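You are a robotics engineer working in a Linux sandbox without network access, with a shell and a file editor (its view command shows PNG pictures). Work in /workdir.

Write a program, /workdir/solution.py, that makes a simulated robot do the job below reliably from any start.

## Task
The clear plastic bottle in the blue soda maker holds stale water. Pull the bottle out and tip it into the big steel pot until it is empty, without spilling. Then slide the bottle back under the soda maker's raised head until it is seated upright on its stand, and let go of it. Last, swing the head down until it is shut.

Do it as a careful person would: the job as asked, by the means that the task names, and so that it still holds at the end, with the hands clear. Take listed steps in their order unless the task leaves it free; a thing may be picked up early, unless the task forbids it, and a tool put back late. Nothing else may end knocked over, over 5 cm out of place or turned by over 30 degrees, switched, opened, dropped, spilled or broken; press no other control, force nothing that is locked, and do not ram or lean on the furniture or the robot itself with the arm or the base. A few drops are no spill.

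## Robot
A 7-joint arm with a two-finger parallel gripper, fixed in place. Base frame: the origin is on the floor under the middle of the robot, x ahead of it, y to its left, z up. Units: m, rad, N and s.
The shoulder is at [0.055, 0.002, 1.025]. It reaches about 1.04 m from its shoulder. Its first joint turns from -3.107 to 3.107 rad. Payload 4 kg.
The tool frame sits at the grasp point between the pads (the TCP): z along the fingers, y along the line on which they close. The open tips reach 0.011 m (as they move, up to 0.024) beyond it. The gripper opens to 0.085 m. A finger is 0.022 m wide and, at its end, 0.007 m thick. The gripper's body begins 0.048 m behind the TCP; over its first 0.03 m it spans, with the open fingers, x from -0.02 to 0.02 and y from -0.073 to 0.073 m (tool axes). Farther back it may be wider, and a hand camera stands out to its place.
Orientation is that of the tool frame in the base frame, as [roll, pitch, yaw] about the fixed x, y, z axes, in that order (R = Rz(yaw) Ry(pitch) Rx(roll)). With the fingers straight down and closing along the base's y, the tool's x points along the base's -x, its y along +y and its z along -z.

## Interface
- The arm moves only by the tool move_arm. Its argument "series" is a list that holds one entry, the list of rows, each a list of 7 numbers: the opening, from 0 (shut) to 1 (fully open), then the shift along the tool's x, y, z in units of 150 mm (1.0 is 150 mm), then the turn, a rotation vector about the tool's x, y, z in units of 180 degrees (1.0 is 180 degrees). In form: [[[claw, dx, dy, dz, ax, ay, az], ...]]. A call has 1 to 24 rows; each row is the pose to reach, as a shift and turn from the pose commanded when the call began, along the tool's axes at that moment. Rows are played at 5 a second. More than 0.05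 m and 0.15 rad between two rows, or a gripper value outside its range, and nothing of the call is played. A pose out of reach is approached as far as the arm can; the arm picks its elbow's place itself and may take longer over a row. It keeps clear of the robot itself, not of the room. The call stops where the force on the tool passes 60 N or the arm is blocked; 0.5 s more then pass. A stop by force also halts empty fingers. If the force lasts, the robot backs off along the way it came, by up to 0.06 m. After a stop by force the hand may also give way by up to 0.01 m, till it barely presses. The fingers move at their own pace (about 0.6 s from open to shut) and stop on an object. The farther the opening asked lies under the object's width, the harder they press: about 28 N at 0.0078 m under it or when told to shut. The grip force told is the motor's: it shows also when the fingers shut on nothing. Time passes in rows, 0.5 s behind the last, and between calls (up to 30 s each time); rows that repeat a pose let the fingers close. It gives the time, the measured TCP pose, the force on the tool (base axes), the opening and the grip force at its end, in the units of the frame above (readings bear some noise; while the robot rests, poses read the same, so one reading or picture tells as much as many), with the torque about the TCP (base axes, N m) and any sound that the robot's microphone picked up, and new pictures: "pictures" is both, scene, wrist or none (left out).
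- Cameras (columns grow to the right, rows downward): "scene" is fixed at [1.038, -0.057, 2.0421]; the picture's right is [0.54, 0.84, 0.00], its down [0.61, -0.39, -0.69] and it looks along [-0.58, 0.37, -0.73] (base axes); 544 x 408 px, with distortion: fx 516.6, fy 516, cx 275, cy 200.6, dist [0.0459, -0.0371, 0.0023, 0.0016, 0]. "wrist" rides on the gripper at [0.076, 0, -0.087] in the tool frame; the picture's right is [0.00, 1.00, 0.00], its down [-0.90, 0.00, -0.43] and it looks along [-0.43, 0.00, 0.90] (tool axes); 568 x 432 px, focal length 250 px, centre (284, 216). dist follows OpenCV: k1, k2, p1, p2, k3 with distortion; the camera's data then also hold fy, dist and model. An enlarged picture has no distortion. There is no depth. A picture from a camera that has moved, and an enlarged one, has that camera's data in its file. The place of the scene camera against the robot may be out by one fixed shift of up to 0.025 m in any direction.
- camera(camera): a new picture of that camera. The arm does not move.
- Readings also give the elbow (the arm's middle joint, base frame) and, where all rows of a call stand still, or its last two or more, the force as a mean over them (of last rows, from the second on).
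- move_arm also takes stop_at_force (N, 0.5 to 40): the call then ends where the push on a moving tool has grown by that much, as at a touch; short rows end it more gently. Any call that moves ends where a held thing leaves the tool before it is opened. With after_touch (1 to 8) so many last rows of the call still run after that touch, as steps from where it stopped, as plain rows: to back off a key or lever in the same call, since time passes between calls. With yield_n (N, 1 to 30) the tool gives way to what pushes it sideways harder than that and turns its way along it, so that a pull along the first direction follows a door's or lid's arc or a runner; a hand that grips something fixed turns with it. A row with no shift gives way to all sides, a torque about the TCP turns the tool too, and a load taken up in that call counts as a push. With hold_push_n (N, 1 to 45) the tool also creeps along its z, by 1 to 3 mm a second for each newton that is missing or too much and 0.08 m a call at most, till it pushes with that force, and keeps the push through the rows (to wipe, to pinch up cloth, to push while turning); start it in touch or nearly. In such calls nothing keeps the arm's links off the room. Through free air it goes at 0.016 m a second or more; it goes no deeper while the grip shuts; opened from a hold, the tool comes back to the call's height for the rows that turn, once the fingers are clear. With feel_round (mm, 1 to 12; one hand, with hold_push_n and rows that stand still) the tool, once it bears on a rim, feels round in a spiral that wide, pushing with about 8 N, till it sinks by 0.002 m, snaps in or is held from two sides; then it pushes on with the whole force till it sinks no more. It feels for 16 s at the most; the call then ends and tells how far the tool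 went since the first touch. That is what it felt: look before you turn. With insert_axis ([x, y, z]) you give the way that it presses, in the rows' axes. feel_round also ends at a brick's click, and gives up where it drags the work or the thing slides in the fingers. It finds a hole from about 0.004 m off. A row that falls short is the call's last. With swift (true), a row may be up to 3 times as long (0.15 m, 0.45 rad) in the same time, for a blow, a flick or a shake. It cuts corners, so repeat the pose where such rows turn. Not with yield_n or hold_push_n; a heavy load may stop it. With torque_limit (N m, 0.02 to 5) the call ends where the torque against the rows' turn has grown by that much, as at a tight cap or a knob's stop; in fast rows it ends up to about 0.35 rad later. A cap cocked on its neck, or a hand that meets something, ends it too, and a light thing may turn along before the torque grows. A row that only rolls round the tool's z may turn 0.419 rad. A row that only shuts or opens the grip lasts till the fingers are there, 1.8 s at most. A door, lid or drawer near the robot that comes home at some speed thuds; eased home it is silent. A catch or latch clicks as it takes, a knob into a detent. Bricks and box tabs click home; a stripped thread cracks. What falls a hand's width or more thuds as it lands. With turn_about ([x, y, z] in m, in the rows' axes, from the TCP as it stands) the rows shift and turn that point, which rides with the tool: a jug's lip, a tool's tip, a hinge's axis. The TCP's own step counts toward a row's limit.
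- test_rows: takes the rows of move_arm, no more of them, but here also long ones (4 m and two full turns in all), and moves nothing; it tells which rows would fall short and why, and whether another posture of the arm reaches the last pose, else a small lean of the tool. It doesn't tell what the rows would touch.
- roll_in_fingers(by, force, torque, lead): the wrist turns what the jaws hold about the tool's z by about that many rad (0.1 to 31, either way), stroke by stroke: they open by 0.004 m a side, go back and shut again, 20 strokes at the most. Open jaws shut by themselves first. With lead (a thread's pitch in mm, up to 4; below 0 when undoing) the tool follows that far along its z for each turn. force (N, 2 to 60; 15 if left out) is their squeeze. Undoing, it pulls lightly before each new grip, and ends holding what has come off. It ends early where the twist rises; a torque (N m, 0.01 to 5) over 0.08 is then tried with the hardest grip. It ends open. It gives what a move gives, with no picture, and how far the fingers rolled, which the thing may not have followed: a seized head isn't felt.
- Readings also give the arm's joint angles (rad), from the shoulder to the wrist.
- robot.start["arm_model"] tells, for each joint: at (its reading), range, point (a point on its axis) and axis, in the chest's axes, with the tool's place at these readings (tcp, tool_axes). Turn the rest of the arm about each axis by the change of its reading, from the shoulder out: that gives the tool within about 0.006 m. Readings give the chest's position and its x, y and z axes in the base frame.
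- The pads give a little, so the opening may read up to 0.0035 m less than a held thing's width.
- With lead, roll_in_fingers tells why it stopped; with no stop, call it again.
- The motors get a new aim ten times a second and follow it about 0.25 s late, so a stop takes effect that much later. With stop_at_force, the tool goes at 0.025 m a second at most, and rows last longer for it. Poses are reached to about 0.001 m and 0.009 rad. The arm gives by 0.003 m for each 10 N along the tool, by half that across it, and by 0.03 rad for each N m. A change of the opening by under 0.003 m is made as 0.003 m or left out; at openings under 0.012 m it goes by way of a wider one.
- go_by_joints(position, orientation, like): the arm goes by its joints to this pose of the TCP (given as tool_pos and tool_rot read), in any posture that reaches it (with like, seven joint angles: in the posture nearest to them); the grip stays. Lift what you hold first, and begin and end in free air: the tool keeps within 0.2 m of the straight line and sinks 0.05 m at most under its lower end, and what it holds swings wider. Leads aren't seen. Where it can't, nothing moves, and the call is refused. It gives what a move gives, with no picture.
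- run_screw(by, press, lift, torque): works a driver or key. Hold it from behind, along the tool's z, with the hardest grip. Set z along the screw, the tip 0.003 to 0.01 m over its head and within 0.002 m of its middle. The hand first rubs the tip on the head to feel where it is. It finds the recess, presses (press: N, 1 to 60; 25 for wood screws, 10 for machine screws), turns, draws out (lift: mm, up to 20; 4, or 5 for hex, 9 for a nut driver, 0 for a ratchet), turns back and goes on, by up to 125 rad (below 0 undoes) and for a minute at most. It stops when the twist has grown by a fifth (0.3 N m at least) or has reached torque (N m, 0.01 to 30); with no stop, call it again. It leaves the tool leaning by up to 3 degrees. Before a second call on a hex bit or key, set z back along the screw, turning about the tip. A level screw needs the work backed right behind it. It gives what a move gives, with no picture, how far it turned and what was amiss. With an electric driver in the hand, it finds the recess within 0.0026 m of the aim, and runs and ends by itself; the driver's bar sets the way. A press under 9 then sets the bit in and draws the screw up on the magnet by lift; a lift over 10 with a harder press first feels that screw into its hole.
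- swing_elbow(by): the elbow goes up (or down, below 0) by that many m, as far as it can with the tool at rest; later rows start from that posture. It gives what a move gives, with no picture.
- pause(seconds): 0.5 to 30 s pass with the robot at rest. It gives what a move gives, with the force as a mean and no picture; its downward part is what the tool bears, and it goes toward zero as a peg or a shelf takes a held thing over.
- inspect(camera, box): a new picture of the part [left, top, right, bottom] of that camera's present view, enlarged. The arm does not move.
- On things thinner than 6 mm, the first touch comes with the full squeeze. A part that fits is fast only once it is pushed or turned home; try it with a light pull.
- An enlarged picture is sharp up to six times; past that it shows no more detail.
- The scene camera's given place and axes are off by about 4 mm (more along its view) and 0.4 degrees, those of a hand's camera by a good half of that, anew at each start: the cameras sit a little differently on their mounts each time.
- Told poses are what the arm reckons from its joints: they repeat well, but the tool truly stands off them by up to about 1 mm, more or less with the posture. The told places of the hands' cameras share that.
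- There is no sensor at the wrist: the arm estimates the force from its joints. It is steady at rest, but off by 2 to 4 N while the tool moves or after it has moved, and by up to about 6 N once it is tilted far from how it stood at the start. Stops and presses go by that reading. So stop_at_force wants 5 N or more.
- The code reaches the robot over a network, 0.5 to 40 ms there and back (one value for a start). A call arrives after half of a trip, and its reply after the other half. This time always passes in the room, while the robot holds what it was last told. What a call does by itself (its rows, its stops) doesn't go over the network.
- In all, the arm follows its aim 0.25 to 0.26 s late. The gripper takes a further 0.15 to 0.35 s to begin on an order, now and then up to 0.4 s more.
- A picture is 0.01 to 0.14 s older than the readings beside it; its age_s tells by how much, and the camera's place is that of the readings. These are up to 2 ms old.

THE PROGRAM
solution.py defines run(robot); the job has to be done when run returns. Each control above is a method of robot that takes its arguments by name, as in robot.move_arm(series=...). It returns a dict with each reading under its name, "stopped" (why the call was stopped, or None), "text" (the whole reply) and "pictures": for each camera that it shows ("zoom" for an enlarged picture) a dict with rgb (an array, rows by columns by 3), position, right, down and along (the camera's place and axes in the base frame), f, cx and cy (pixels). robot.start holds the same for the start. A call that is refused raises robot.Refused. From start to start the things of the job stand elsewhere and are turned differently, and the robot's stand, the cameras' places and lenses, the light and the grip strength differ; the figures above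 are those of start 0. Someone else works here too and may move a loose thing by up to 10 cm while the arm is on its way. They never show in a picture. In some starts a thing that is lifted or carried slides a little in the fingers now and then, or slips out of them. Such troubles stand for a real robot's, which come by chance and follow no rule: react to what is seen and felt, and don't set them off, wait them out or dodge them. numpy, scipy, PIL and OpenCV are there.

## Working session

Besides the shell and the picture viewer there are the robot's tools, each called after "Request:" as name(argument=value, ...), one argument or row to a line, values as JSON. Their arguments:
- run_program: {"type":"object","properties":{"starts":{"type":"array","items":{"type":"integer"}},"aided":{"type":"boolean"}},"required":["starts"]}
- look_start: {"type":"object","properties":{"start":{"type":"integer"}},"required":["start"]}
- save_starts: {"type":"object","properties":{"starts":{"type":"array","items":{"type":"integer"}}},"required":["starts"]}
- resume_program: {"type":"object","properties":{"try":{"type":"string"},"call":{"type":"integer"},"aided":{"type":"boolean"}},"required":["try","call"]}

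Start 0 reads:
time_s: 0.0
tool_pos: [0.3738, -0.0014, 1.1296]
tool_rot: [-3.138, 0.0, -3.14]
ft_force: [0.0, 0.0, 0.0]
moment: [0.0, 0.0, 0.0]
gripper_width: 0.0853
grasp_force: 0.0
joint angles: [-1.99, -0.531, -1.206, 1.567, -0.499, 1.752, -2.405]
elbow: [0.1402, 0.2028, 1.3849]
chest position: [0.0, 0.0001, 1.0247]
chest axes: [[1.0, 0.0, 0.0], [0.0, 1.0, 0.0], [0.0, 0.0, 1.0]]
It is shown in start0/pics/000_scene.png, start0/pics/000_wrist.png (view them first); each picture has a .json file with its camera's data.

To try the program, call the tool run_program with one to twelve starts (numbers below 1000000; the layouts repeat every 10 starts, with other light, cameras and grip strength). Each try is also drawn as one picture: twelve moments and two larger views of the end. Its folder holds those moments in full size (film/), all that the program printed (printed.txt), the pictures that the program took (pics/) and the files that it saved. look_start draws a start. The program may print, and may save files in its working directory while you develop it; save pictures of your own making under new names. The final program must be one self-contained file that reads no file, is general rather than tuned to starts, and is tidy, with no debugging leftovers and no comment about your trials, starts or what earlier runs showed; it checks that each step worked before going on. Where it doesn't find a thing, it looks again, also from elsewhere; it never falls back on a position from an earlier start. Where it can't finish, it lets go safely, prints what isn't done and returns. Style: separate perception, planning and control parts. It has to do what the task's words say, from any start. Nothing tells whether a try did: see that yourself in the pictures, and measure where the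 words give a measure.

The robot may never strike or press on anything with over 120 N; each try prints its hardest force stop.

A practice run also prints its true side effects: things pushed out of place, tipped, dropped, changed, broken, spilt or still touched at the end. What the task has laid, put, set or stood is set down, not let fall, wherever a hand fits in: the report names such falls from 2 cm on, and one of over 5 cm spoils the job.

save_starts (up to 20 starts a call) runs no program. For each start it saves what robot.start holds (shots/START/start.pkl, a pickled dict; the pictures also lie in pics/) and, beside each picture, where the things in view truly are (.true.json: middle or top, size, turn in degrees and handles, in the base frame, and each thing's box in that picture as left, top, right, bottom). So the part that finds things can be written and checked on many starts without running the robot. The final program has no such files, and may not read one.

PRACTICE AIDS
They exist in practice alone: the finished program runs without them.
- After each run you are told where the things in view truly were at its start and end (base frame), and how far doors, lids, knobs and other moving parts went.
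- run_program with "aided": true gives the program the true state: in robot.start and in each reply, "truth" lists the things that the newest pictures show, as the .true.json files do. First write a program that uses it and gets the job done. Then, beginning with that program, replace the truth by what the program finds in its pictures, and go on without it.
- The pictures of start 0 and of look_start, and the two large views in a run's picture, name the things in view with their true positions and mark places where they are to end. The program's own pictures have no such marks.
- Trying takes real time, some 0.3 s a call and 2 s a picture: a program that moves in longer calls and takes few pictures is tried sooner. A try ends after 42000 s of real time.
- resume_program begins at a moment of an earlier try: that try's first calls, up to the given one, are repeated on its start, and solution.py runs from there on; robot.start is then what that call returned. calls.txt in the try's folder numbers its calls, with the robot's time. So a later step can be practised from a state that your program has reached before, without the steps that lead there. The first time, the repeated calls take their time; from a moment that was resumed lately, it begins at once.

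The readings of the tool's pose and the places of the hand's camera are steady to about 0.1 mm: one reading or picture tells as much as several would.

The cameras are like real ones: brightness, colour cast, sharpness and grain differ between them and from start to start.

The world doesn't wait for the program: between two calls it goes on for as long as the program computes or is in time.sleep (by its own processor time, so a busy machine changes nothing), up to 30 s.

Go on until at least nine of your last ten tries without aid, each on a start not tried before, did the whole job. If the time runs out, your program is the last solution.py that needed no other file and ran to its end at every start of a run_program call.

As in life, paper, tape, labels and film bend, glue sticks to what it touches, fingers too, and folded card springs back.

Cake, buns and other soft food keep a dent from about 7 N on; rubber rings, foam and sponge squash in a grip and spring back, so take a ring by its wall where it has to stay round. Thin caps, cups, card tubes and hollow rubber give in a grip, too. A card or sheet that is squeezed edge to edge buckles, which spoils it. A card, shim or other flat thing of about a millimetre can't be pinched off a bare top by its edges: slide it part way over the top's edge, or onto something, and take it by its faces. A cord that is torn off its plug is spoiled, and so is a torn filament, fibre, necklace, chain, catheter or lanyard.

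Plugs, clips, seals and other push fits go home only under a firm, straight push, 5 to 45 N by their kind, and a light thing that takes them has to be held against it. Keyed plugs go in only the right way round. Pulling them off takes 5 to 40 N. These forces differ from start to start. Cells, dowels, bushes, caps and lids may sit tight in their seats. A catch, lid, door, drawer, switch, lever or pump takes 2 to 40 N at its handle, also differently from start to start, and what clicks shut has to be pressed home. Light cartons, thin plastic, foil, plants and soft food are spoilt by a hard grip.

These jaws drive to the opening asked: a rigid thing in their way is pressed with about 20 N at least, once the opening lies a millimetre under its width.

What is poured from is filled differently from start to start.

```bash
cd /workdir; ls -laR . | head -50; cat start0/pics/*.json; nproc; python3 -c "import cv2, scipy, numpy; print(cv2.__version__, scipy.__version__, numpy.__version__)"
```

```text
.:
total 16
drwxr-xr-x  4 agent agent 4096 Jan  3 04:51 .
drwxr-xr-x 22 root  root  4096 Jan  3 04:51 ..
drwxr-xr-x  2 agent agent 4096 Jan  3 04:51 pics
drwxr-xr-x  3 agent agent 4096 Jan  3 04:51 start0

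./pics:
total 8
drwxr-xr-x 2 agent agent 4096 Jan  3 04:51 .
drwxr-xr-x 4 agent agent 4096 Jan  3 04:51 ..

./start0:
total 12
drwxr-xr-x 3 agent agent 4096 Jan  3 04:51 .
drwxr-xr-x 4 agent agent 4096 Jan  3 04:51 ..
drwxr-xr-x 2 agent agent 4096 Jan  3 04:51 pics

./start0/pics:
total 700
drwxr-xr-x 2 agent agent   4096 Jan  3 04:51 .
drwxr-xr-x 3 agent agent   4096 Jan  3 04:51 ..
-rw-r--r-- 1 agent agent    272 Jan  1  1970 000_scene.json
-rw-r--r-- 1 agent agent 368457 Jan  1  1970 000_scene.png
-rw-r--r-- 1 agent agent    198 Jan  1  1970 000_wrist.json
-rw-r--r-- 1 agent agent 330349 Jan  1  1970 000_wrist.png
{"position": [1.038, -0.057, 2.0421], "right": [0.541, 0.841, 0.0], "down": [0.6108, -0.3928, -0.6875], "along": [-0.5782, 0.3719, -0.7262], "f": 516.6, "cx": 275.0, "cy": 200.6, "fy": 516.0, "dist": [0.0459, -0.0371, 0.0023, 0.0016, 0], "model": "radial", "age_s": 0.111}{"position": [0.2987, -0.0005, 1.2162], "right": [-0.0032, 1.0, -0.0041], "down": [0.9023, 0.0046, 0.4313], "along": [0.4313, -0.0024, -0.9022], "f": 250.0, "cx": 284.0, "cy": 216.0, "age_s": 0.093}2
4.12.0 1.16.1 2.3.5
```

View /workdir/start0/pics/000_scene.png

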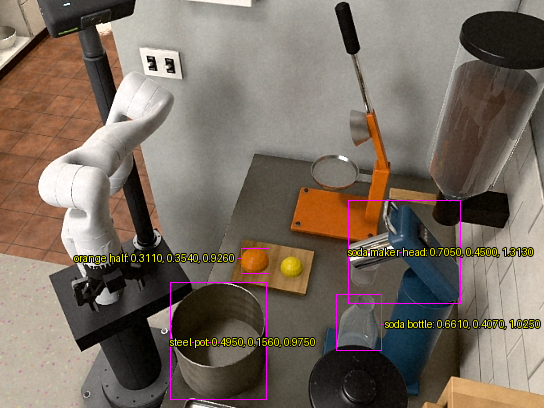

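View /workdir/start0/pics/000_wrist.png

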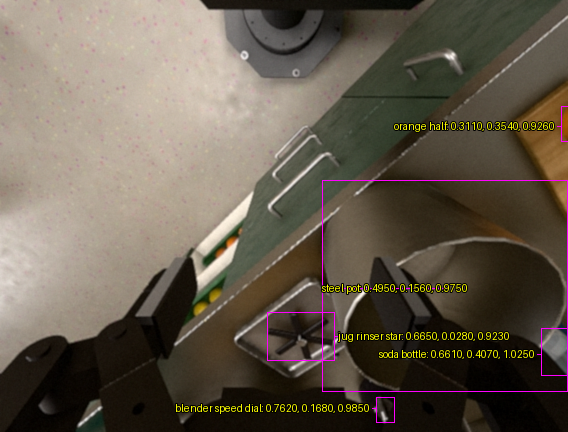

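Request:
save_starts(
  starts=[0,1,2,3,4,5,6,7,8,9,10,11,12,13,14,15,16,17,18,19],
)

```text
shots/0: start.pkl, pics/000_scene.true.json, pics/000_wrist.true.json
shots/1: start.pkl, pics/000_scene.true.json, pics/000_wrist.true.json
shots/2: start.pkl, pics/000_scene.true.json, pics/000_wrist.true.json
shots/3: start.pkl, pics/000_scene.true.json, pics/000_wrist.true.json
shots/4: start.pkl, pics/000_scene.true.json, pics/000_wrist.true.json
shots/5: start.pkl, pics/000_scene.true.json, pics/000_wrist.true.json
shots/6: start.pkl, pics/000_scene.true.json, pics/000_wrist.true.json
shots/7: start.pkl, pics/000_scene.true.json, pics/000_wrist.true.json
shots/8: start.pkl, pics/000_scene.true.json, pics/000_wrist.true.json
shots/9: start.pkl, pics/000_scene.true.json, pics/000_wrist.true.json
shots/10: start.pkl, pics/000_scene.true.json, pics/000_wrist.true.json
shots/11: start.pkl, pics/000_scene.true.json, pics/000_wrist.true.json
shots/12: start.pkl, pics/000_scene.true.json, pics/000_wrist.true.json
shots/13: start.pkl, pics/000_scene.true.json, pics/000_wrist.true.json
shots/14: start.pkl, pics/000_scene.true.json, pics/000_wrist.true.json
shots/15: start.pkl, pics/000_scene.true.json, pics/000_wrist.true.json
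shots/16: start.pkl, pics/000_scene.true.json, pics/000_wrist.true.json
shots/17: start.pkl, pics/000_scene.true.json, pics/000_wrist.true.json
shots/18: start.pkl, pics/000_scene.true.json, pics/000_wrist.true.json
shots/19: start.pkl, pics/000_scene.true.json, pics/000_wrist.true.json
```

```bash
cd /workdir; ls -R shots/0; cat shots/0/pics/000_scene.true.json; echo; cat shots/0/pics/000_wrist.true.json; python3 -c "
import pickle
d=pickle.load(open('shots/0/start.pkl','rb'))
for k,v in d.items():
    if k=='pictures':
        for c,p in v.items(): print(c,{a:(b if a!='rgb' else b.shape) for a,b in p.items()})
    else: print(k,v)
"
```

```text
shots/0:
pics
start.pkl

shots/0/pics:
000_scene.json
000_scene.png
000_scene.true.json
000_wrist.json
000_wrist.png
000_wrist.true.json
{"time_s": 0.0, "things": [{"name": "soda bottle", "centre": [0.661, 0.407, 1.025], "size": [0.084, 0.084, 0.22], "yaw": 45.0, "tilt": 0, "foot_top_z": [0.915, 1.135], "box": [336, 294, 381, 350]}, {"name": "steel pot", "centre": [0.495, 0.156, 0.975], "size": [0.2, 0.2, 0.15], "yaw": 57.0, "tilt": 0, "foot_top_z": [0.9, 1.05], "box": [170, 282, 266, 399]}, {"name": "soda maker head", "centre": [0.705, 0.45, 1.313], "handles": [[0.661, 0.406, 1.407]], "moves": "turns", "axis": [-0.71, 0.71, 0.0], "pivot": [0.753, 0.499, 1.245], "now": 49.8, "shut_open": [0.0, 50.0], "box": [348, 200, 460, 303]}, {"name": "jug rinser star", "centre": [0.665, 0.028, 0.923], "handles": [[0.693, 0.0, 0.925]], "moves": "slides", "axis": [0.0, 0.0, -1.0], "now": -0.0, "shut_open": [0.0, 0.007]}, {"name": "orange half", "centre": [0.311, 0.354, 0.926], "corners": [[0.287, 0.382, 0.913], [0.282, 0.33, 0.913], [0.335, 0.325, 0.913], [0.34, 0.377, 0.913]], "top_z": 0.95, "box": [241, 248, 269, 273]}, {"name": "blender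 speed dial", "centre": [0.762, 0.168, 0.985], "handles": [[0.762, 0.169, 0.985]], "moves": "turns", "axis": [0.71, 0.71, -0.06], "pivot": [0.77, 0.176, 0.984], "now": 0.0, "shut_open": [0.0, 120.0]}]}
{"time_s": 0.0, "things": [{"name": "soda bottle", "centre": [0.661, 0.407, 1.025], "size": [0.084, 0.084, 0.22], "yaw": 45.0, "tilt": 0, "foot_top_z": [0.915, 1.135], "box": [541, 328, 568, 375]}, {"name": "steel pot", "centre": [0.495, 0.156, 0.975], "size": [0.2, 0.2, 0.15], "yaw": 57.0, "tilt": 0, "foot_top_z": [0.9, 1.05], "box": [322, 180, 567, 391]}, {"name": "soda maker head", "centre": [0.705, 0.45, 1.313], "handles": [[0.661, 0.406, 1.407]], "moves": "turns", "axis": [-0.71, 0.71, 0.0], "pivot": [0.753, 0.499, 1.245], "now": 49.8, "shut_open": [0.0, 50.0]}, {"name": "jug rinser star", "centre": [0.665, 0.028, 0.923], "handles": [[0.693, 0.0, 0.925]], "moves": "slides", "axis": [0.0, 0.0, -1.0], "now": -0.0, "shut_open": [0.0, 0.007], "box": [267, 312, 334, 360]}, {"name": "orange half", "centre": [0.311, 0.354, 0.926], "corners": [[0.287, 0.382, 0.913], [0.282, 0.33, 0.913], [0.335, 0.325, 0.913], [0.34, 0.377, 0.913]], "top_z": 0.95, "box": [561, 106, 568, 141]}, {"name": "blender speed dial", "centre": [0.762, 0.168, 0.985], "handles": [[0.762, 0.169, 0.985]], "moves": "turns", "axis": [0.71, 0.71, -0.06], "pivot": [0.77, 0.176, 0.984], "now": 0.0, "shut_open": [0.0, 120.0], "box": [376, 397, 394, 422]}]}stopped None
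text time_s: 0.0
tool_pos: [0.3738, -0.0014, 1.1296]
tool_rot: [-3.138, 0.0, -3.14]
ft_force: [0.0, 0.0, 0.0]
moment: [0.0, 0.0, 0.0]
gripper_width: 0.0853
grasp_force: 0.0
joint angles: [-1.99, -0.531, -1.206, 1.567, -0.499, 1.752, -2.405]
elbow: [0.1402, 0.2028, 1.3849]
chest position: [0.0, 0.0001, 1.0247]
chest axes: [[1.0, 0.0, 0.0], [0.0, 1.0, 0.0], [0.0, 0.0, 1.0]]
time_s 0.0
tool_pos [0.3738, -0.0014, 1.1296]
tool_rot [-3.138, 0.0, -3.14]
ft_force [0.0, 0.0, 0.0]
moment [0.0, 0.0, 0.0]
gripper_width 0.0853
grasp_force 0.0
joint angles [-1.99, -0.531, -1.206, 1.567, -0.499, 1.752, -2.405]
elbow [0.1402, 0.2028, 1.3849]
chest position [0.0, 0.0001, 1.0247]
chest axes [[1.0, 0.0, 0.0], [0.0, 1.0, 0.0], [0.0, 0.0, 1.0]]
scene {'position': array([ 1.038 , -0.057 ,  2.0421]), 'right': array([0.541, 0.841, 0.   ]), 'down': array([ 0.6108, -0.3928, -0.6875]), 'along': array([-0.5782,  0.3719, -0.7262]), 'f': 516.6, 'cx': 275.0, 'cy': 200.6, 'fy': 516.0, 'dist': array([ 0.0459, -0.0371,  0.0023,  0.0016,  0.    ]), 'model': 'radial', 'age_s': 0.111, 'rgb': (408, 544, 3)}
wrist {'position': array([ 2.9870e-01, -5.0000e-04,  1.2162e+00]), 'right': array([-0.0032,  1.    , -0.0041]), 'down': array([0.9023, 0.0046, 0.4313]), 'along': array([ 0.4313, -0.0024, -0.9022]), 'f': 250.0, 'cx': 284.0, 'cy': 216.0, 'age_s': 0.093, 'rgb': (432, 568, 3)}
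arm_model {'at': [-1.98968, -0.53006, -1.2069, 1.568, -0.49899, 1.75144, -2.40437], 'range': [[-3.05433, 3.05433], [-2.19911, 2.19911], [-3.05433, 3.05433], [0.03491, 2.53073], [-3.05433, 3.05433], [-2.04204, 2.04204], [-3.05433, 3.05433]], 'point': [[0.06, 0.0, -0.1284], [0.0551, 0.0022, 0.0], [0.0925, 0.102, 0.1815], [0.14, 0.2029, 0.36], [0.2962, 0.0692, 0.395], [0.3735, -0.0005, 0.4143], [0.3737, -0.0009, 0.2469]], 'axis': [[0.0, 0.0, 1.0], [0.9135, -0.4068, 0.0], [-0.2057, -0.4619, -0.8628], [0.6532, 0.5917, -0.4725], [-0.7293, 0.6594, -0.1825], [0.671, 0.7415, -0.0022], [-0.0006, 0.0035, 1.0]], 'slides': [False, False, False, False, False, False, False], 'tcp': [0.3738, -0.0014, 0.1048], 'tool_axes': [[-1.0, -0.0018, -0.0006], [-0.0018, 1.0, -0.0035], [0.0006, -0.0035, -1.0]]}
```

```bash
cd /workdir; mkdir -p dev; python3 -c "
import pickle, numpy as np, cv2
ims=[]
for s in range(10):
    d=pickle.load(open(f'shots/{s}/start.pkl','rb'))
    im=d['pictures']['scene']['rgb'].copy(); print(s,im.shape,d['pictures']['scene']['position'],d['pictures']['wrist']['rgb'].shape,d['pictures']['wrist']['f'], d['tool_pos'], d['tool_rot'])
    im=cv2.resize(im,(544,408))
    cv2.putText(im,str(s),(5,25),0,1,(255,255,0),2)
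    ims.append(im)
ims+= [np.zeros_like(ims[0])]*2
g=np.vstack([np.hstack(ims[i*3:i*3+3]) for i in range(4)])
cv2.imwrite('dev/all.png',g[:,:,::-1])
"
```

```text
0 (408, 544, 3) [ 1.038  -0.057   2.0421] (432, 568, 3) 250.0 [0.3738, -0.0014, 1.1296] [-3.138, 0.0, -3.14]
1 (408, 544, 3) [0.5147 0.2811 2.202 ] (432, 568, 3) 250.0 [0.4892, -0.0979, 1.1297] [-3.142, 0.0, 3.141]
2 (408, 544, 3) [0.5313 0.1962 2.2063] (432, 568, 3) 250.0 [0.3704, 0.039, 1.1289] [-3.141, 0.0, -3.141]
3 (408, 544, 3) [0.6433 0.0212 2.1959] (432, 568, 3) 250.0 [0.4917, 0.074, 1.1296] [3.141, 0.001, 3.14]
4 (408, 544, 3) [0.5365 0.4757 2.1629] (432, 568, 3) 250.0 [0.3735, -0.0096, 1.1296] [-3.142, 0.002, 3.138]
5 (408, 544, 3) [0.5571 0.1484 2.2208] (432, 568, 3) 250.0 [0.3724, -0.033, 1.1293] [3.141, 0.0, 3.141]
6 (408, 544, 3) [-0.7898 -1.7257  1.7609] (432, 568, 3) 250.0 [0.3715, 0.0308, 1.1293] [3.141, 0.0, 3.141]
7 (408, 544, 3) [0.5937 0.3931 2.1656] (432, 568, 3) 250.0 [0.3703, -0.0531, 1.1291] [-3.142, 0.0, 3.14]
8 (408, 544, 3) [ 0.0933 -0.4497  2.0416] (432, 568, 3) 250.0 [0.4865, -0.1075, 1.129] [-3.141, -0.002, 3.14]
9 (408, 544, 3) [ 0.7454 -0.4591  1.9359] (432, 568, 3) 250.0 [0.3737, -0.0128, 1.1294] [-3.141, 0.002, 3.141]
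```

View /workdir/dev/all.png

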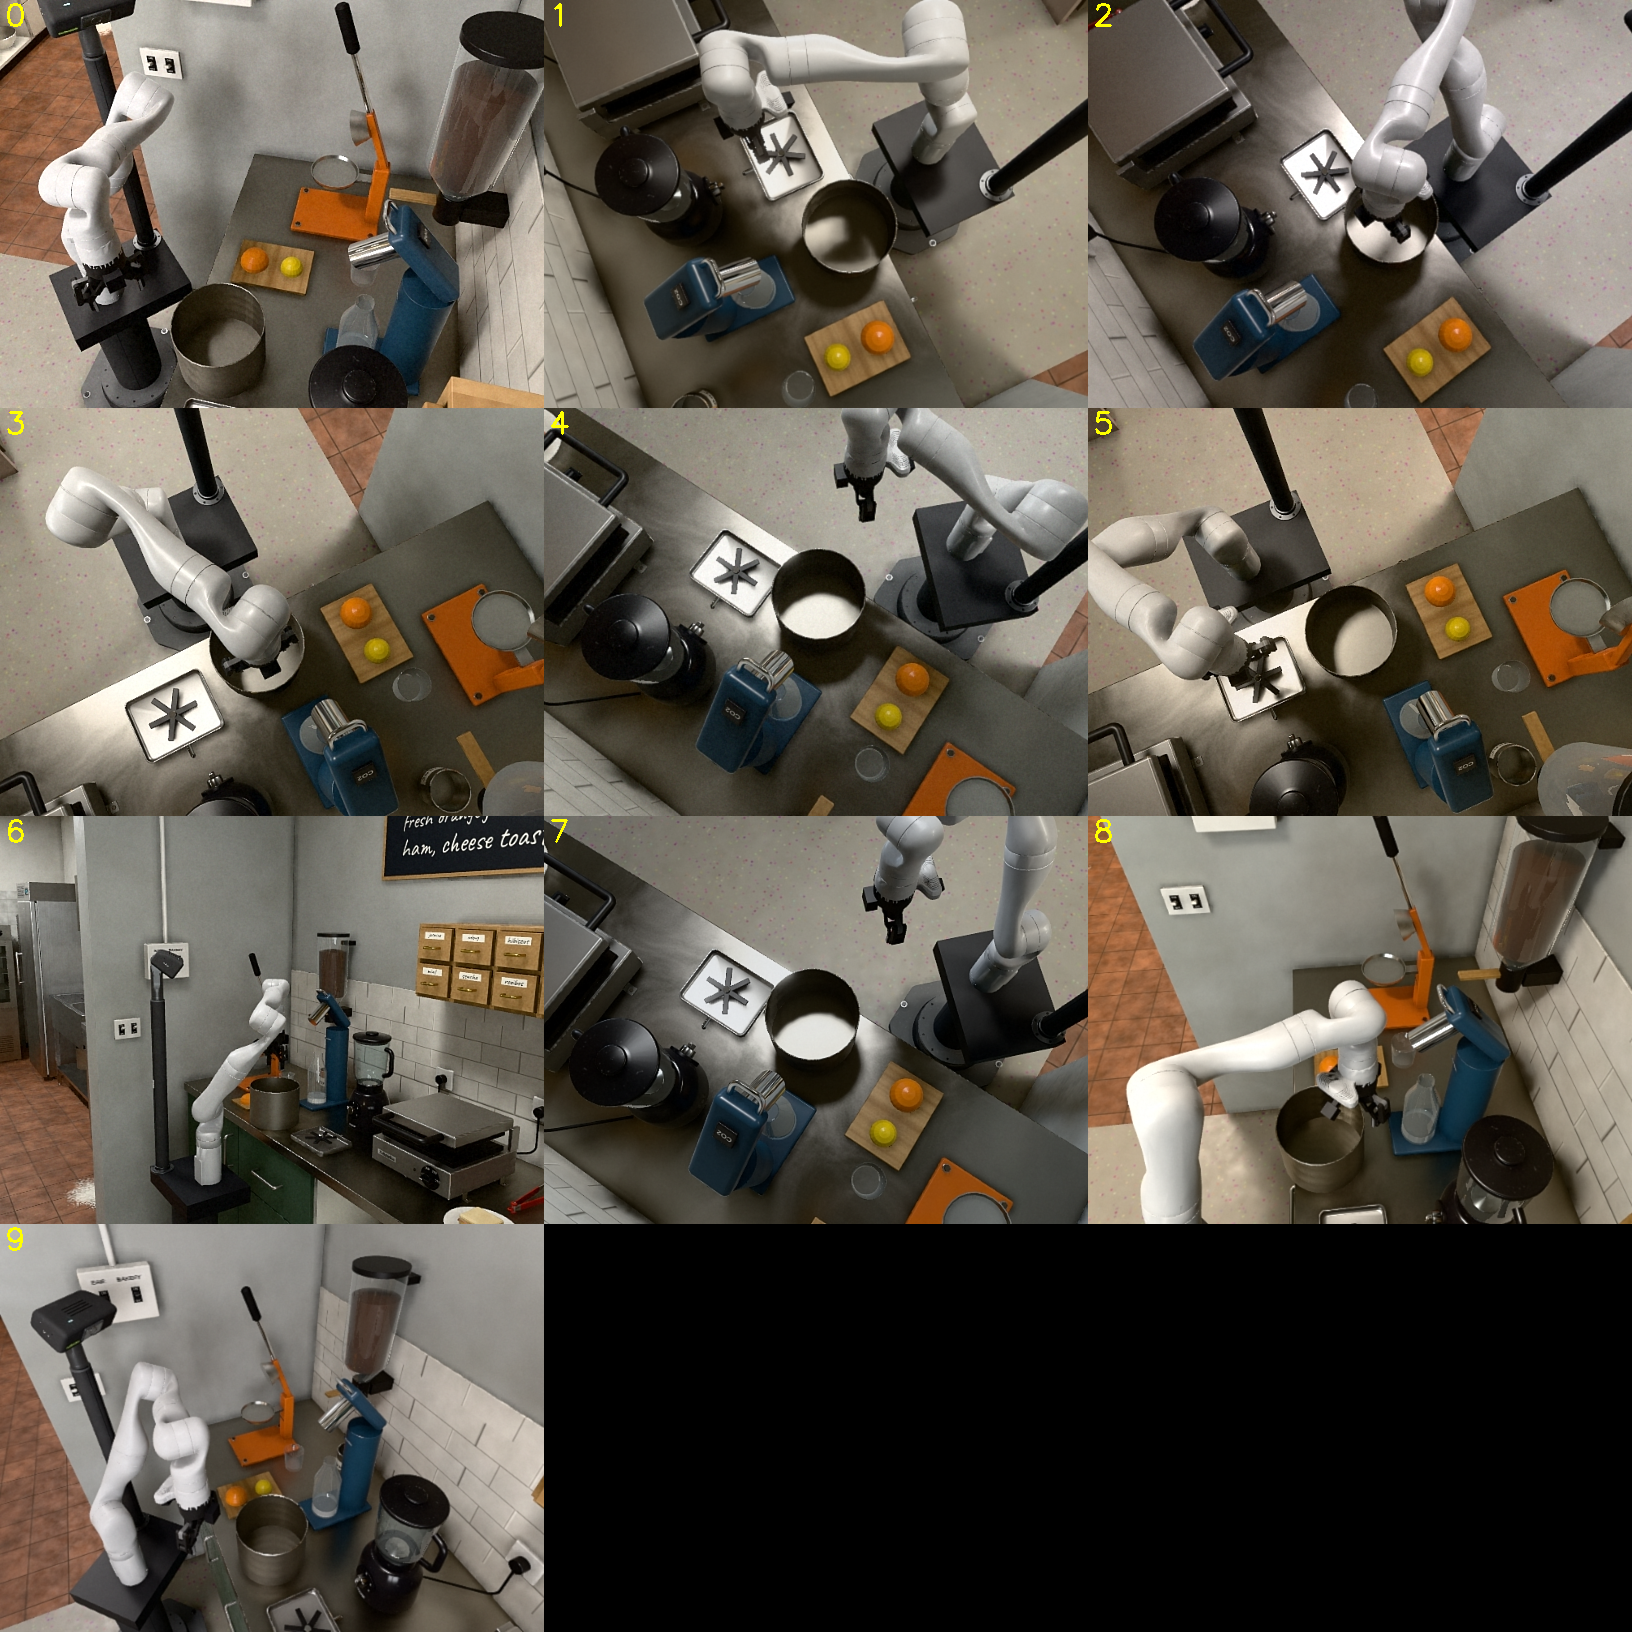

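```bash
cd /workdir; python3 -c "
import json, pickle, numpy as np
np.set_printoptions(precision=3,suppress=True,linewidth=200)
for s in range(20):
    T={}
    for c in ['scene','wrist']:
        for t in json.load(open(f'shots/{s}/pics/000_{c}.true.json'))['things']: T[t['name']]=t
    d=pickle.load(open(f'shots/{s}/start.pkl','rb'))
    b=T['soda bottle'];p=T['steel pot'];h=T['soda maker head']
    u=np.array(h['pivot'][:2])-b['centre'][:2]; L=np.linalg.norm(u); u/=L; v=np.array([-u[1],u[0]])
    r=np.array(p['centre'][:2])-b['centre'][:2]
    o=-np.array(b['centre'][:2])+[0.055,0]
    print(s,'bot',b['centre'],b['size'],b['yaw'],'pot',p['centre'],p['size'],'piv',h['pivot'],h['handles'],h['now'],'L %.3f'%L,'pot rel',np.array([r@u,r@v]),'shoulder rel',np.array([o@u,o@v]), d['chest position'], d['joint angles'])
    print('    ',[k for k in T])
"
python3 -c "
import pickle, numpy as np, cv2, json
ims=[]
for s in [0,6,8,9,16,18]:
    d=pickle.load(open(f'shots/{s}/start.pkl','rb'))
    T={t['name']:t for t in json.load(open(f'shots/{s}/pics/000_scene.true.json'))['things']}
    im=d['pictures']['scene']['rgb']
    b=T['soda bottle']['box']; cx=(b[0]+b[2])//2+20; cy=b[1]-10
    im=cv2.copyMakeBorder(im,150,150,150,150,0)
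    c=im[cy+150-120:cy+150+120,cx+150-90:cx+150+90]
    ims.append(cv2.resize(c,None,fx=3,fy=3,interpolation=cv2.INTER_CUBIC))
g=np.vstack([np.hstack(ims[i*3:i*3+3]) for i in range(2)])
cv2.imwrite('dev/all.png',g[:,:,::-1])
"
```

```text
0 bot [0.661, 0.407, 1.025] [0.084, 0.084, 0.22] 45.0 pot [0.495, 0.156, 0.975] [0.2, 0.2, 0.15] piv [0.753, 0.499, 1.245] [[0.661, 0.406, 1.407]] 49.8 L 0.130 pot rel [-0.295 -0.06 ] shoulder rel [-0.716  0.141] [0.0, 0.0001, 1.0247] [-1.99, -0.531, -1.206, 1.567, -0.499, 1.752, -2.405]
     ['soda bottle', 'steel pot', 'soda maker head', 'jug rinser star', 'orange half', 'blender speed dial']
1 bot [0.621, 0.17, 1.025] [0.084, 0.084, 0.22] 0.0 pot [0.381, 0.14, 0.975] [0.2, 0.2, 0.15] piv [0.751, 0.17, 1.245] [[0.621, 0.17, 1.407]] 49.8 L 0.130 pot rel [-0.24 -0.03] shoulder rel [-0.566 -0.17 ] [0.0001, -0.0001, 1.0247] [-0.033, 0.304, 0.29, 1.234, -0.086, 1.614, -2.836]
     ['soda bottle', 'steel pot', 'soda maker stand', 'soda maker head', 'blender speed dial', 'blender jug', 'jug rinser star', 'blender lid', 'blender', 'soda maker', 'contact grill lid', 'soda maker gas button']
2 bot [0.62, 0.086, 1.025] [0.084, 0.084, 0.22] 0.0 pot [0.345, 0.044, 0.975] [0.2, 0.2, 0.15] piv [0.75, 0.086, 1.245] [[0.62, 0.086, 1.407]] 49.8 L 0.130 pot rel [-0.275 -0.042] shoulder rel [-0.565 -0.086] [0.0002, -0.0, 1.0249] [1.911, -0.428, 1.253, 1.623, 0.405, 1.653, 2.491]
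     ['soda bottle', 'steel pot', 'soda maker stand', 'soda maker head', 'jug rinser star', 'blender speed dial', 'blender jug', 'blender lid', 'orange half', 'soda maker', 'blender', 'lemon half', 'citrus board', 'soda maker gas button', 'water glass']
3 bot [0.674, 0.12, 1.025] [0.084, 0.084, 0.22] 0.0 pot [0.454, 0.081, 0.975] [0.2, 0.2, 0.15] piv [0.804, 0.12, 1.245] [[0.674, 0.12, 1.407]] 49.8 L 0.130 pot rel [-0.22  -0.039] shoulder rel [-0.619 -0.12 ] [-0.0002, 0.0002, 1.0249] [-0.394, 0.433, -0.944, 1.211, 0.347, 1.658, 2.67]
     ['soda bottle', 'steel pot', 'soda maker stand', 'soda maker head', 'soda maker', 'blender speed dial', 'jug rinser star', 'orange half', 'blender jug', 'lemon half', 'citrus board', 'soda maker gas button', 'blender lid', 'blender', 'water glass', 'bean dispenser lever']
4 bot [0.606, 0.351, 1.025] [0.084, 0.084, 0.22] 45.0 pot [0.489, 0.154, 0.975] [0.2, 0.2, 0.15] piv [0.698, 0.443, 1.245] [[0.606, 0.351, 1.407]] 49.8 L 0.130 pot rel [-0.222 -0.057] shoulder rel [-0.638  0.141] [-0.0001, -0.0002, 1.0249] [-2.021, -0.534, -1.201, 1.571, -0.506, 1.756, -2.374]
     ['soda bottle', 'steel pot', 'soda maker stand', 'soda maker head', 'jug rinser star', 'orange half']
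5 bot [0.62, 0.255, 1.025] [0.084, 0.084, 0.22] 0.0 pot [0.389, 0.189, 0.975] [0.2, 0.2, 0.15] piv [0.75, 0.255, 1.245] [[0.62, 0.255, 1.407]] 49.8 L 0.130 pot rel [-0.231 -0.066] shoulder rel [-0.565 -0.255] [0.0002, -0.0001, 1.0247] [-1.215, 0.592, -1.902, 1.567, 0.565, 1.756, 2.51]
     ['soda bottle', 'steel pot', 'soda maker stand', 'soda maker head', 'jug rinser star', 'blender speed dial', 'blender jug', 'blender lid', 'blender', 'napkin drawer']
6 bot [0.62, 0.072, 1.025] [0.084, 0.084, 0.22] 0.0 pot [0.367, 0.023, 0.975] [0.2, 0.2, 0.15] piv [0.75, 0.072, 1.245] [[0.62, 0.072, 1.407]] 49.8 L 0.130 pot rel [-0.253 -0.049] shoulder rel [-0.565 -0.072] [0.0, 0.0, 1.0247] [-0.993, 0.621, -1.934, 1.571, 0.59, 1.778, 2.264]
     ['soda bottle', 'steel pot', 'soda maker stand', 'soda maker head', 'orange half', 'lemon half', 'citrus board', 'blender speed dial', 'jug rinser star', 'soda maker', 'blender jug', 'blender lid', 'blender', 'water glass', 'napkin drawer']
7 bot [0.675, 0.279, 1.025] [0.084, 0.084, 0.22] 45.0 pot [0.555, 0.09, 0.975] [0.2, 0.2, 0.15] piv [0.767, 0.371, 1.245] [[0.675, 0.279, 1.407]] 49.8 L 0.130 pot rel [-0.218 -0.049] shoulder rel [-0.636  0.241] [-0.0, -0.0, 1.0249] [1.693, -0.508, 1.211, 1.618, 0.478, 1.7, 2.679]
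     ['soda bottle', 'steel pot', 'soda maker stand', 'soda maker head', 'orange half', 'jug rinser star', 'citrus board']
8 bot [0.632, -0.18, 1.025] [0.084, 0.084, 0.22] -45.0 pot [0.441, -0.031, 0.975] [0.2, 0.2, 0.15] piv [0.724, -0.272, 1.245] [[0.632, -0.179, 1.407]] 49.8 L 0.130 pot rel [-0.24 -0.03] shoulder rel [-0.535 -0.281] [-0.0002, -0.0, 1.0247] [0.054, 0.312, 0.454, 1.241, -0.136, 1.62, -2.768]
     ['soda bottle', 'steel pot', 'soda maker stand', 'soda maker head', 'soda maker', 'blender speed dial', 'jug rinser star', 'blender jug', 'blender lid', 'soda maker gas button', 'orange half', 'lemon half', 'blender', 'citrus board', 'water glass', 'bean dispenser lever']
9 bot [0.603, 0.344, 1.025] [0.084, 0.084, 0.22] 45.0 pot [0.499, 0.135, 0.975] [0.2, 0.2, 0.15] piv [0.695, 0.436, 1.245] [[0.603, 0.344, 1.407]] 49.8 L 0.130 pot rel [-0.221 -0.074] shoulder rel [-0.631  0.144] [-0.0, -0.0001, 1.0247] [-2.025, -0.525, -1.211, 1.569, -0.497, 1.751, -2.372]
     ['soda bottle', 'steel pot', 'soda maker head', 'jug rinser star', 'orange half', 'citrus board', 'lemon half', 'blender speed dial']
10 bot [0.661, 0.407, 1.025] [0.084, 0.084, 0.22] 45.0 pot [0.495, 0.156, 0.975] [0.2, 0.2, 0.15] piv [0.753, 0.499, 1.245] [[0.661, 0.406, 1.407]] 49.8 L 0.130 pot rel [-0.295 -0.06 ] shoulder rel [-0.716  0.141] [0.0001, 0.0, 1.0248] [-1.99, -0.529, -1.203, 1.573, -0.504, 1.752, -2.409]
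     ['soda bottle', 'steel pot', 'soda maker stand', 'soda maker head', 'jug rinser star', 'orange half', 'blender speed dial']
11 bot [0.621, 0.17, 1.025] [0.084, 0.084, 0.22] 0.0 pot [0.381, 0.14, 0.975] [0.2, 0.2, 0.15] piv [0.751, 0.17, 1.245] [[0.621, 0.17, 1.407]] 49.8 L 0.130 pot rel [-0.24 -0.03] shoulder rel [-0.566 -0.17 ] [-0.0, -0.0, 1.0249] [-0.035, 0.305, 0.286, 1.234, -0.086, 1.613, -2.836]
     ['soda bottle', 'steel pot', 'soda maker stand', 'soda maker head', 'blender speed dial', 'blender jug', 'jug rinser star', 'blender lid', 'blender', 'soda maker', 'contact grill lid', 'soda maker gas button']
12 bot [0.62, 0.086, 1.025] [0.084, 0.084, 0.22] 0.0 pot [0.345, 0.044, 0.975] [0.2, 0.2, 0.15] piv [0.75, 0.086, 1.245] [[0.62, 0.086, 1.407]] 49.8 L 0.130 pot rel [-0.275 -0.042] shoulder rel [-0.565 -0.086] [0.0, -0.0, 1.025] [1.911, -0.428, 1.253, 1.623, 0.405, 1.653, 2.491]
     ['soda bottle', 'steel pot', 'soda maker stand', 'soda maker head', 'jug rinser star', 'blender speed dial', 'blender jug', 'blender lid', 'orange half', 'soda maker', 'blender', 'lemon half', 'citrus board', 'soda maker gas button', 'water glass', 'napkin drawer']
13 bot [0.674, 0.12, 1.025] [0.084, 0.084, 0.22] 0.0 pot [0.454, 0.081, 0.975] [0.2, 0.2, 0.15] piv [0.804, 0.12, 1.245] [[0.674, 0.12, 1.407]] 49.8 L 0.130 pot rel [-0.22  -0.039] shoulder rel [-0.619 -0.12 ] [0.0001, -0.0001, 1.0249] [-0.396, 0.433, -0.944, 1.211, 0.347, 1.658, 2.672]
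     ['soda bottle', 'steel pot', 'soda maker stand', 'soda maker head', 'soda maker', 'blender speed dial', 'jug rinser star', 'orange half', 'blender jug', 'lemon half', 'citrus board', 'blender lid', 'blender', 'water glass', 'bean dispenser lever', 'napkin drawer']
14 bot [0.606, 0.351, 1.025] [0.084, 0.084, 0.22] 45.0 pot [0.489, 0.154, 0.975] [0.2, 0.2, 0.15] piv [0.698, 0.443, 1.245] [[0.606, 0.351, 1.407]] 49.8 L 0.130 pot rel [-0.222 -0.057] shoulder rel [-0.638  0.141] [0.0, 0.0, 1.0248] [-2.019, -0.532, -1.203, 1.569, -0.504, 1.754, -2.374]
     ['soda bottle', 'steel pot', 'soda maker head', 'jug rinser star', 'orange half']
15 bot [0.62, 0.255, 1.025] [0.084, 0.084, 0.22] 0.0 pot [0.389, 0.189, 0.975] [0.2, 0.2, 0.15] piv [0.75, 0.255, 1.245] [[0.62, 0.255, 1.407]] 49.8 L 0.130 pot rel [-0.231 -0.066] shoulder rel [-0.565 -0.255] [0.0002, -0.0, 1.0248] [-1.215, 0.592, -1.902, 1.567, 0.565, 1.756, 2.51]
     ['soda bottle', 'steel pot', 'soda maker stand', 'soda maker head', 'jug rinser star', 'blender speed dial', 'blender jug', 'blender lid', 'blender', 'napkin drawer']
16 bot [0.62, 0.072, 1.025] [0.084, 0.084, 0.22] 0.0 pot [0.367, 0.023, 0.975] [0.2, 0.2, 0.15] piv [0.75, 0.072, 1.245] [[0.62, 0.072, 1.407]] 49.8 L 0.130 pot rel [-0.253 -0.049] shoulder rel [-0.565 -0.072] [-0.0002, -0.0001, 1.0249] [-0.993, 0.621, -1.934, 1.569, 0.592, 1.778, 2.264]
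     ['soda bottle', 'steel pot', 'soda maker stand', 'soda maker head', 'orange half', 'lemon half', 'citrus board', 'blender speed dial', 'jug rinser star', 'soda maker', 'blender jug', 'blender drive', 'blender lid', 'blender', 'bean dispenser lever', 'water glass']
17 bot [0.675, 0.279, 1.025] [0.084, 0.084, 0.22] 45.0 pot [0.555, 0.09, 0.975] [0.2, 0.2, 0.15] piv [0.767, 0.371, 1.245] [[0.675, 0.279, 1.407]] 49.8 L 0.130 pot rel [-0.218 -0.049] shoulder rel [-0.636  0.241] [-0.0, -0.0002, 1.0246] [1.693, -0.508, 1.213, 1.618, 0.478, 1.698, 2.681]
     ['soda bottle', 'steel pot', 'soda maker stand', 'soda maker head', 'orange half', 'jug rinser star', 'citrus board']
18 bot [0.632, -0.18, 1.025] [0.084, 0.084, 0.22] -45.0 pot [0.441, -0.031, 0.975] [0.2, 0.2, 0.15] piv [0.724, -0.272, 1.245] [[0.632, -0.179, 1.407]] 49.8 L 0.130 pot rel [-0.24 -0.03] shoulder rel [-0.535 -0.281] [0.0001, 0.0001, 1.0247] [0.054, 0.312, 0.454, 1.239, -0.138, 1.618, -2.768]
     ['soda bottle', 'steel pot', 'soda maker stand', 'soda maker head', 'soda maker', 'blender speed dial', 'jug rinser star', 'blender jug', 'blender lid', 'soda maker gas button', 'orange half', 'lemon half', 'blender', 'citrus board', 'water glass', 'bean dispenser lever']
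19 bot [0.603, 0.344, 1.025] [0.084, 0.084, 0.22] 45.0 pot [0.499, 0.135, 0.975] [0.2, 0.2, 0.15] piv [0.695, 0.436, 1.245] [[0.603, 0.344, 1.407]] 49.8 L 0.130 pot rel [-0.221 -0.074] shoulder rel [-0.631  0.144] [-0.0, 0.0, 1.0249] [-2.026, -0.525, -1.211, 1.571, -0.497, 1.749, -2.372]
     ['soda bottle', 'steel pot', 'soda maker stand', 'soda maker head', 'jug rinser star', 'orange half', 'citrus board', 'lemon half', 'blender speed dial']
```

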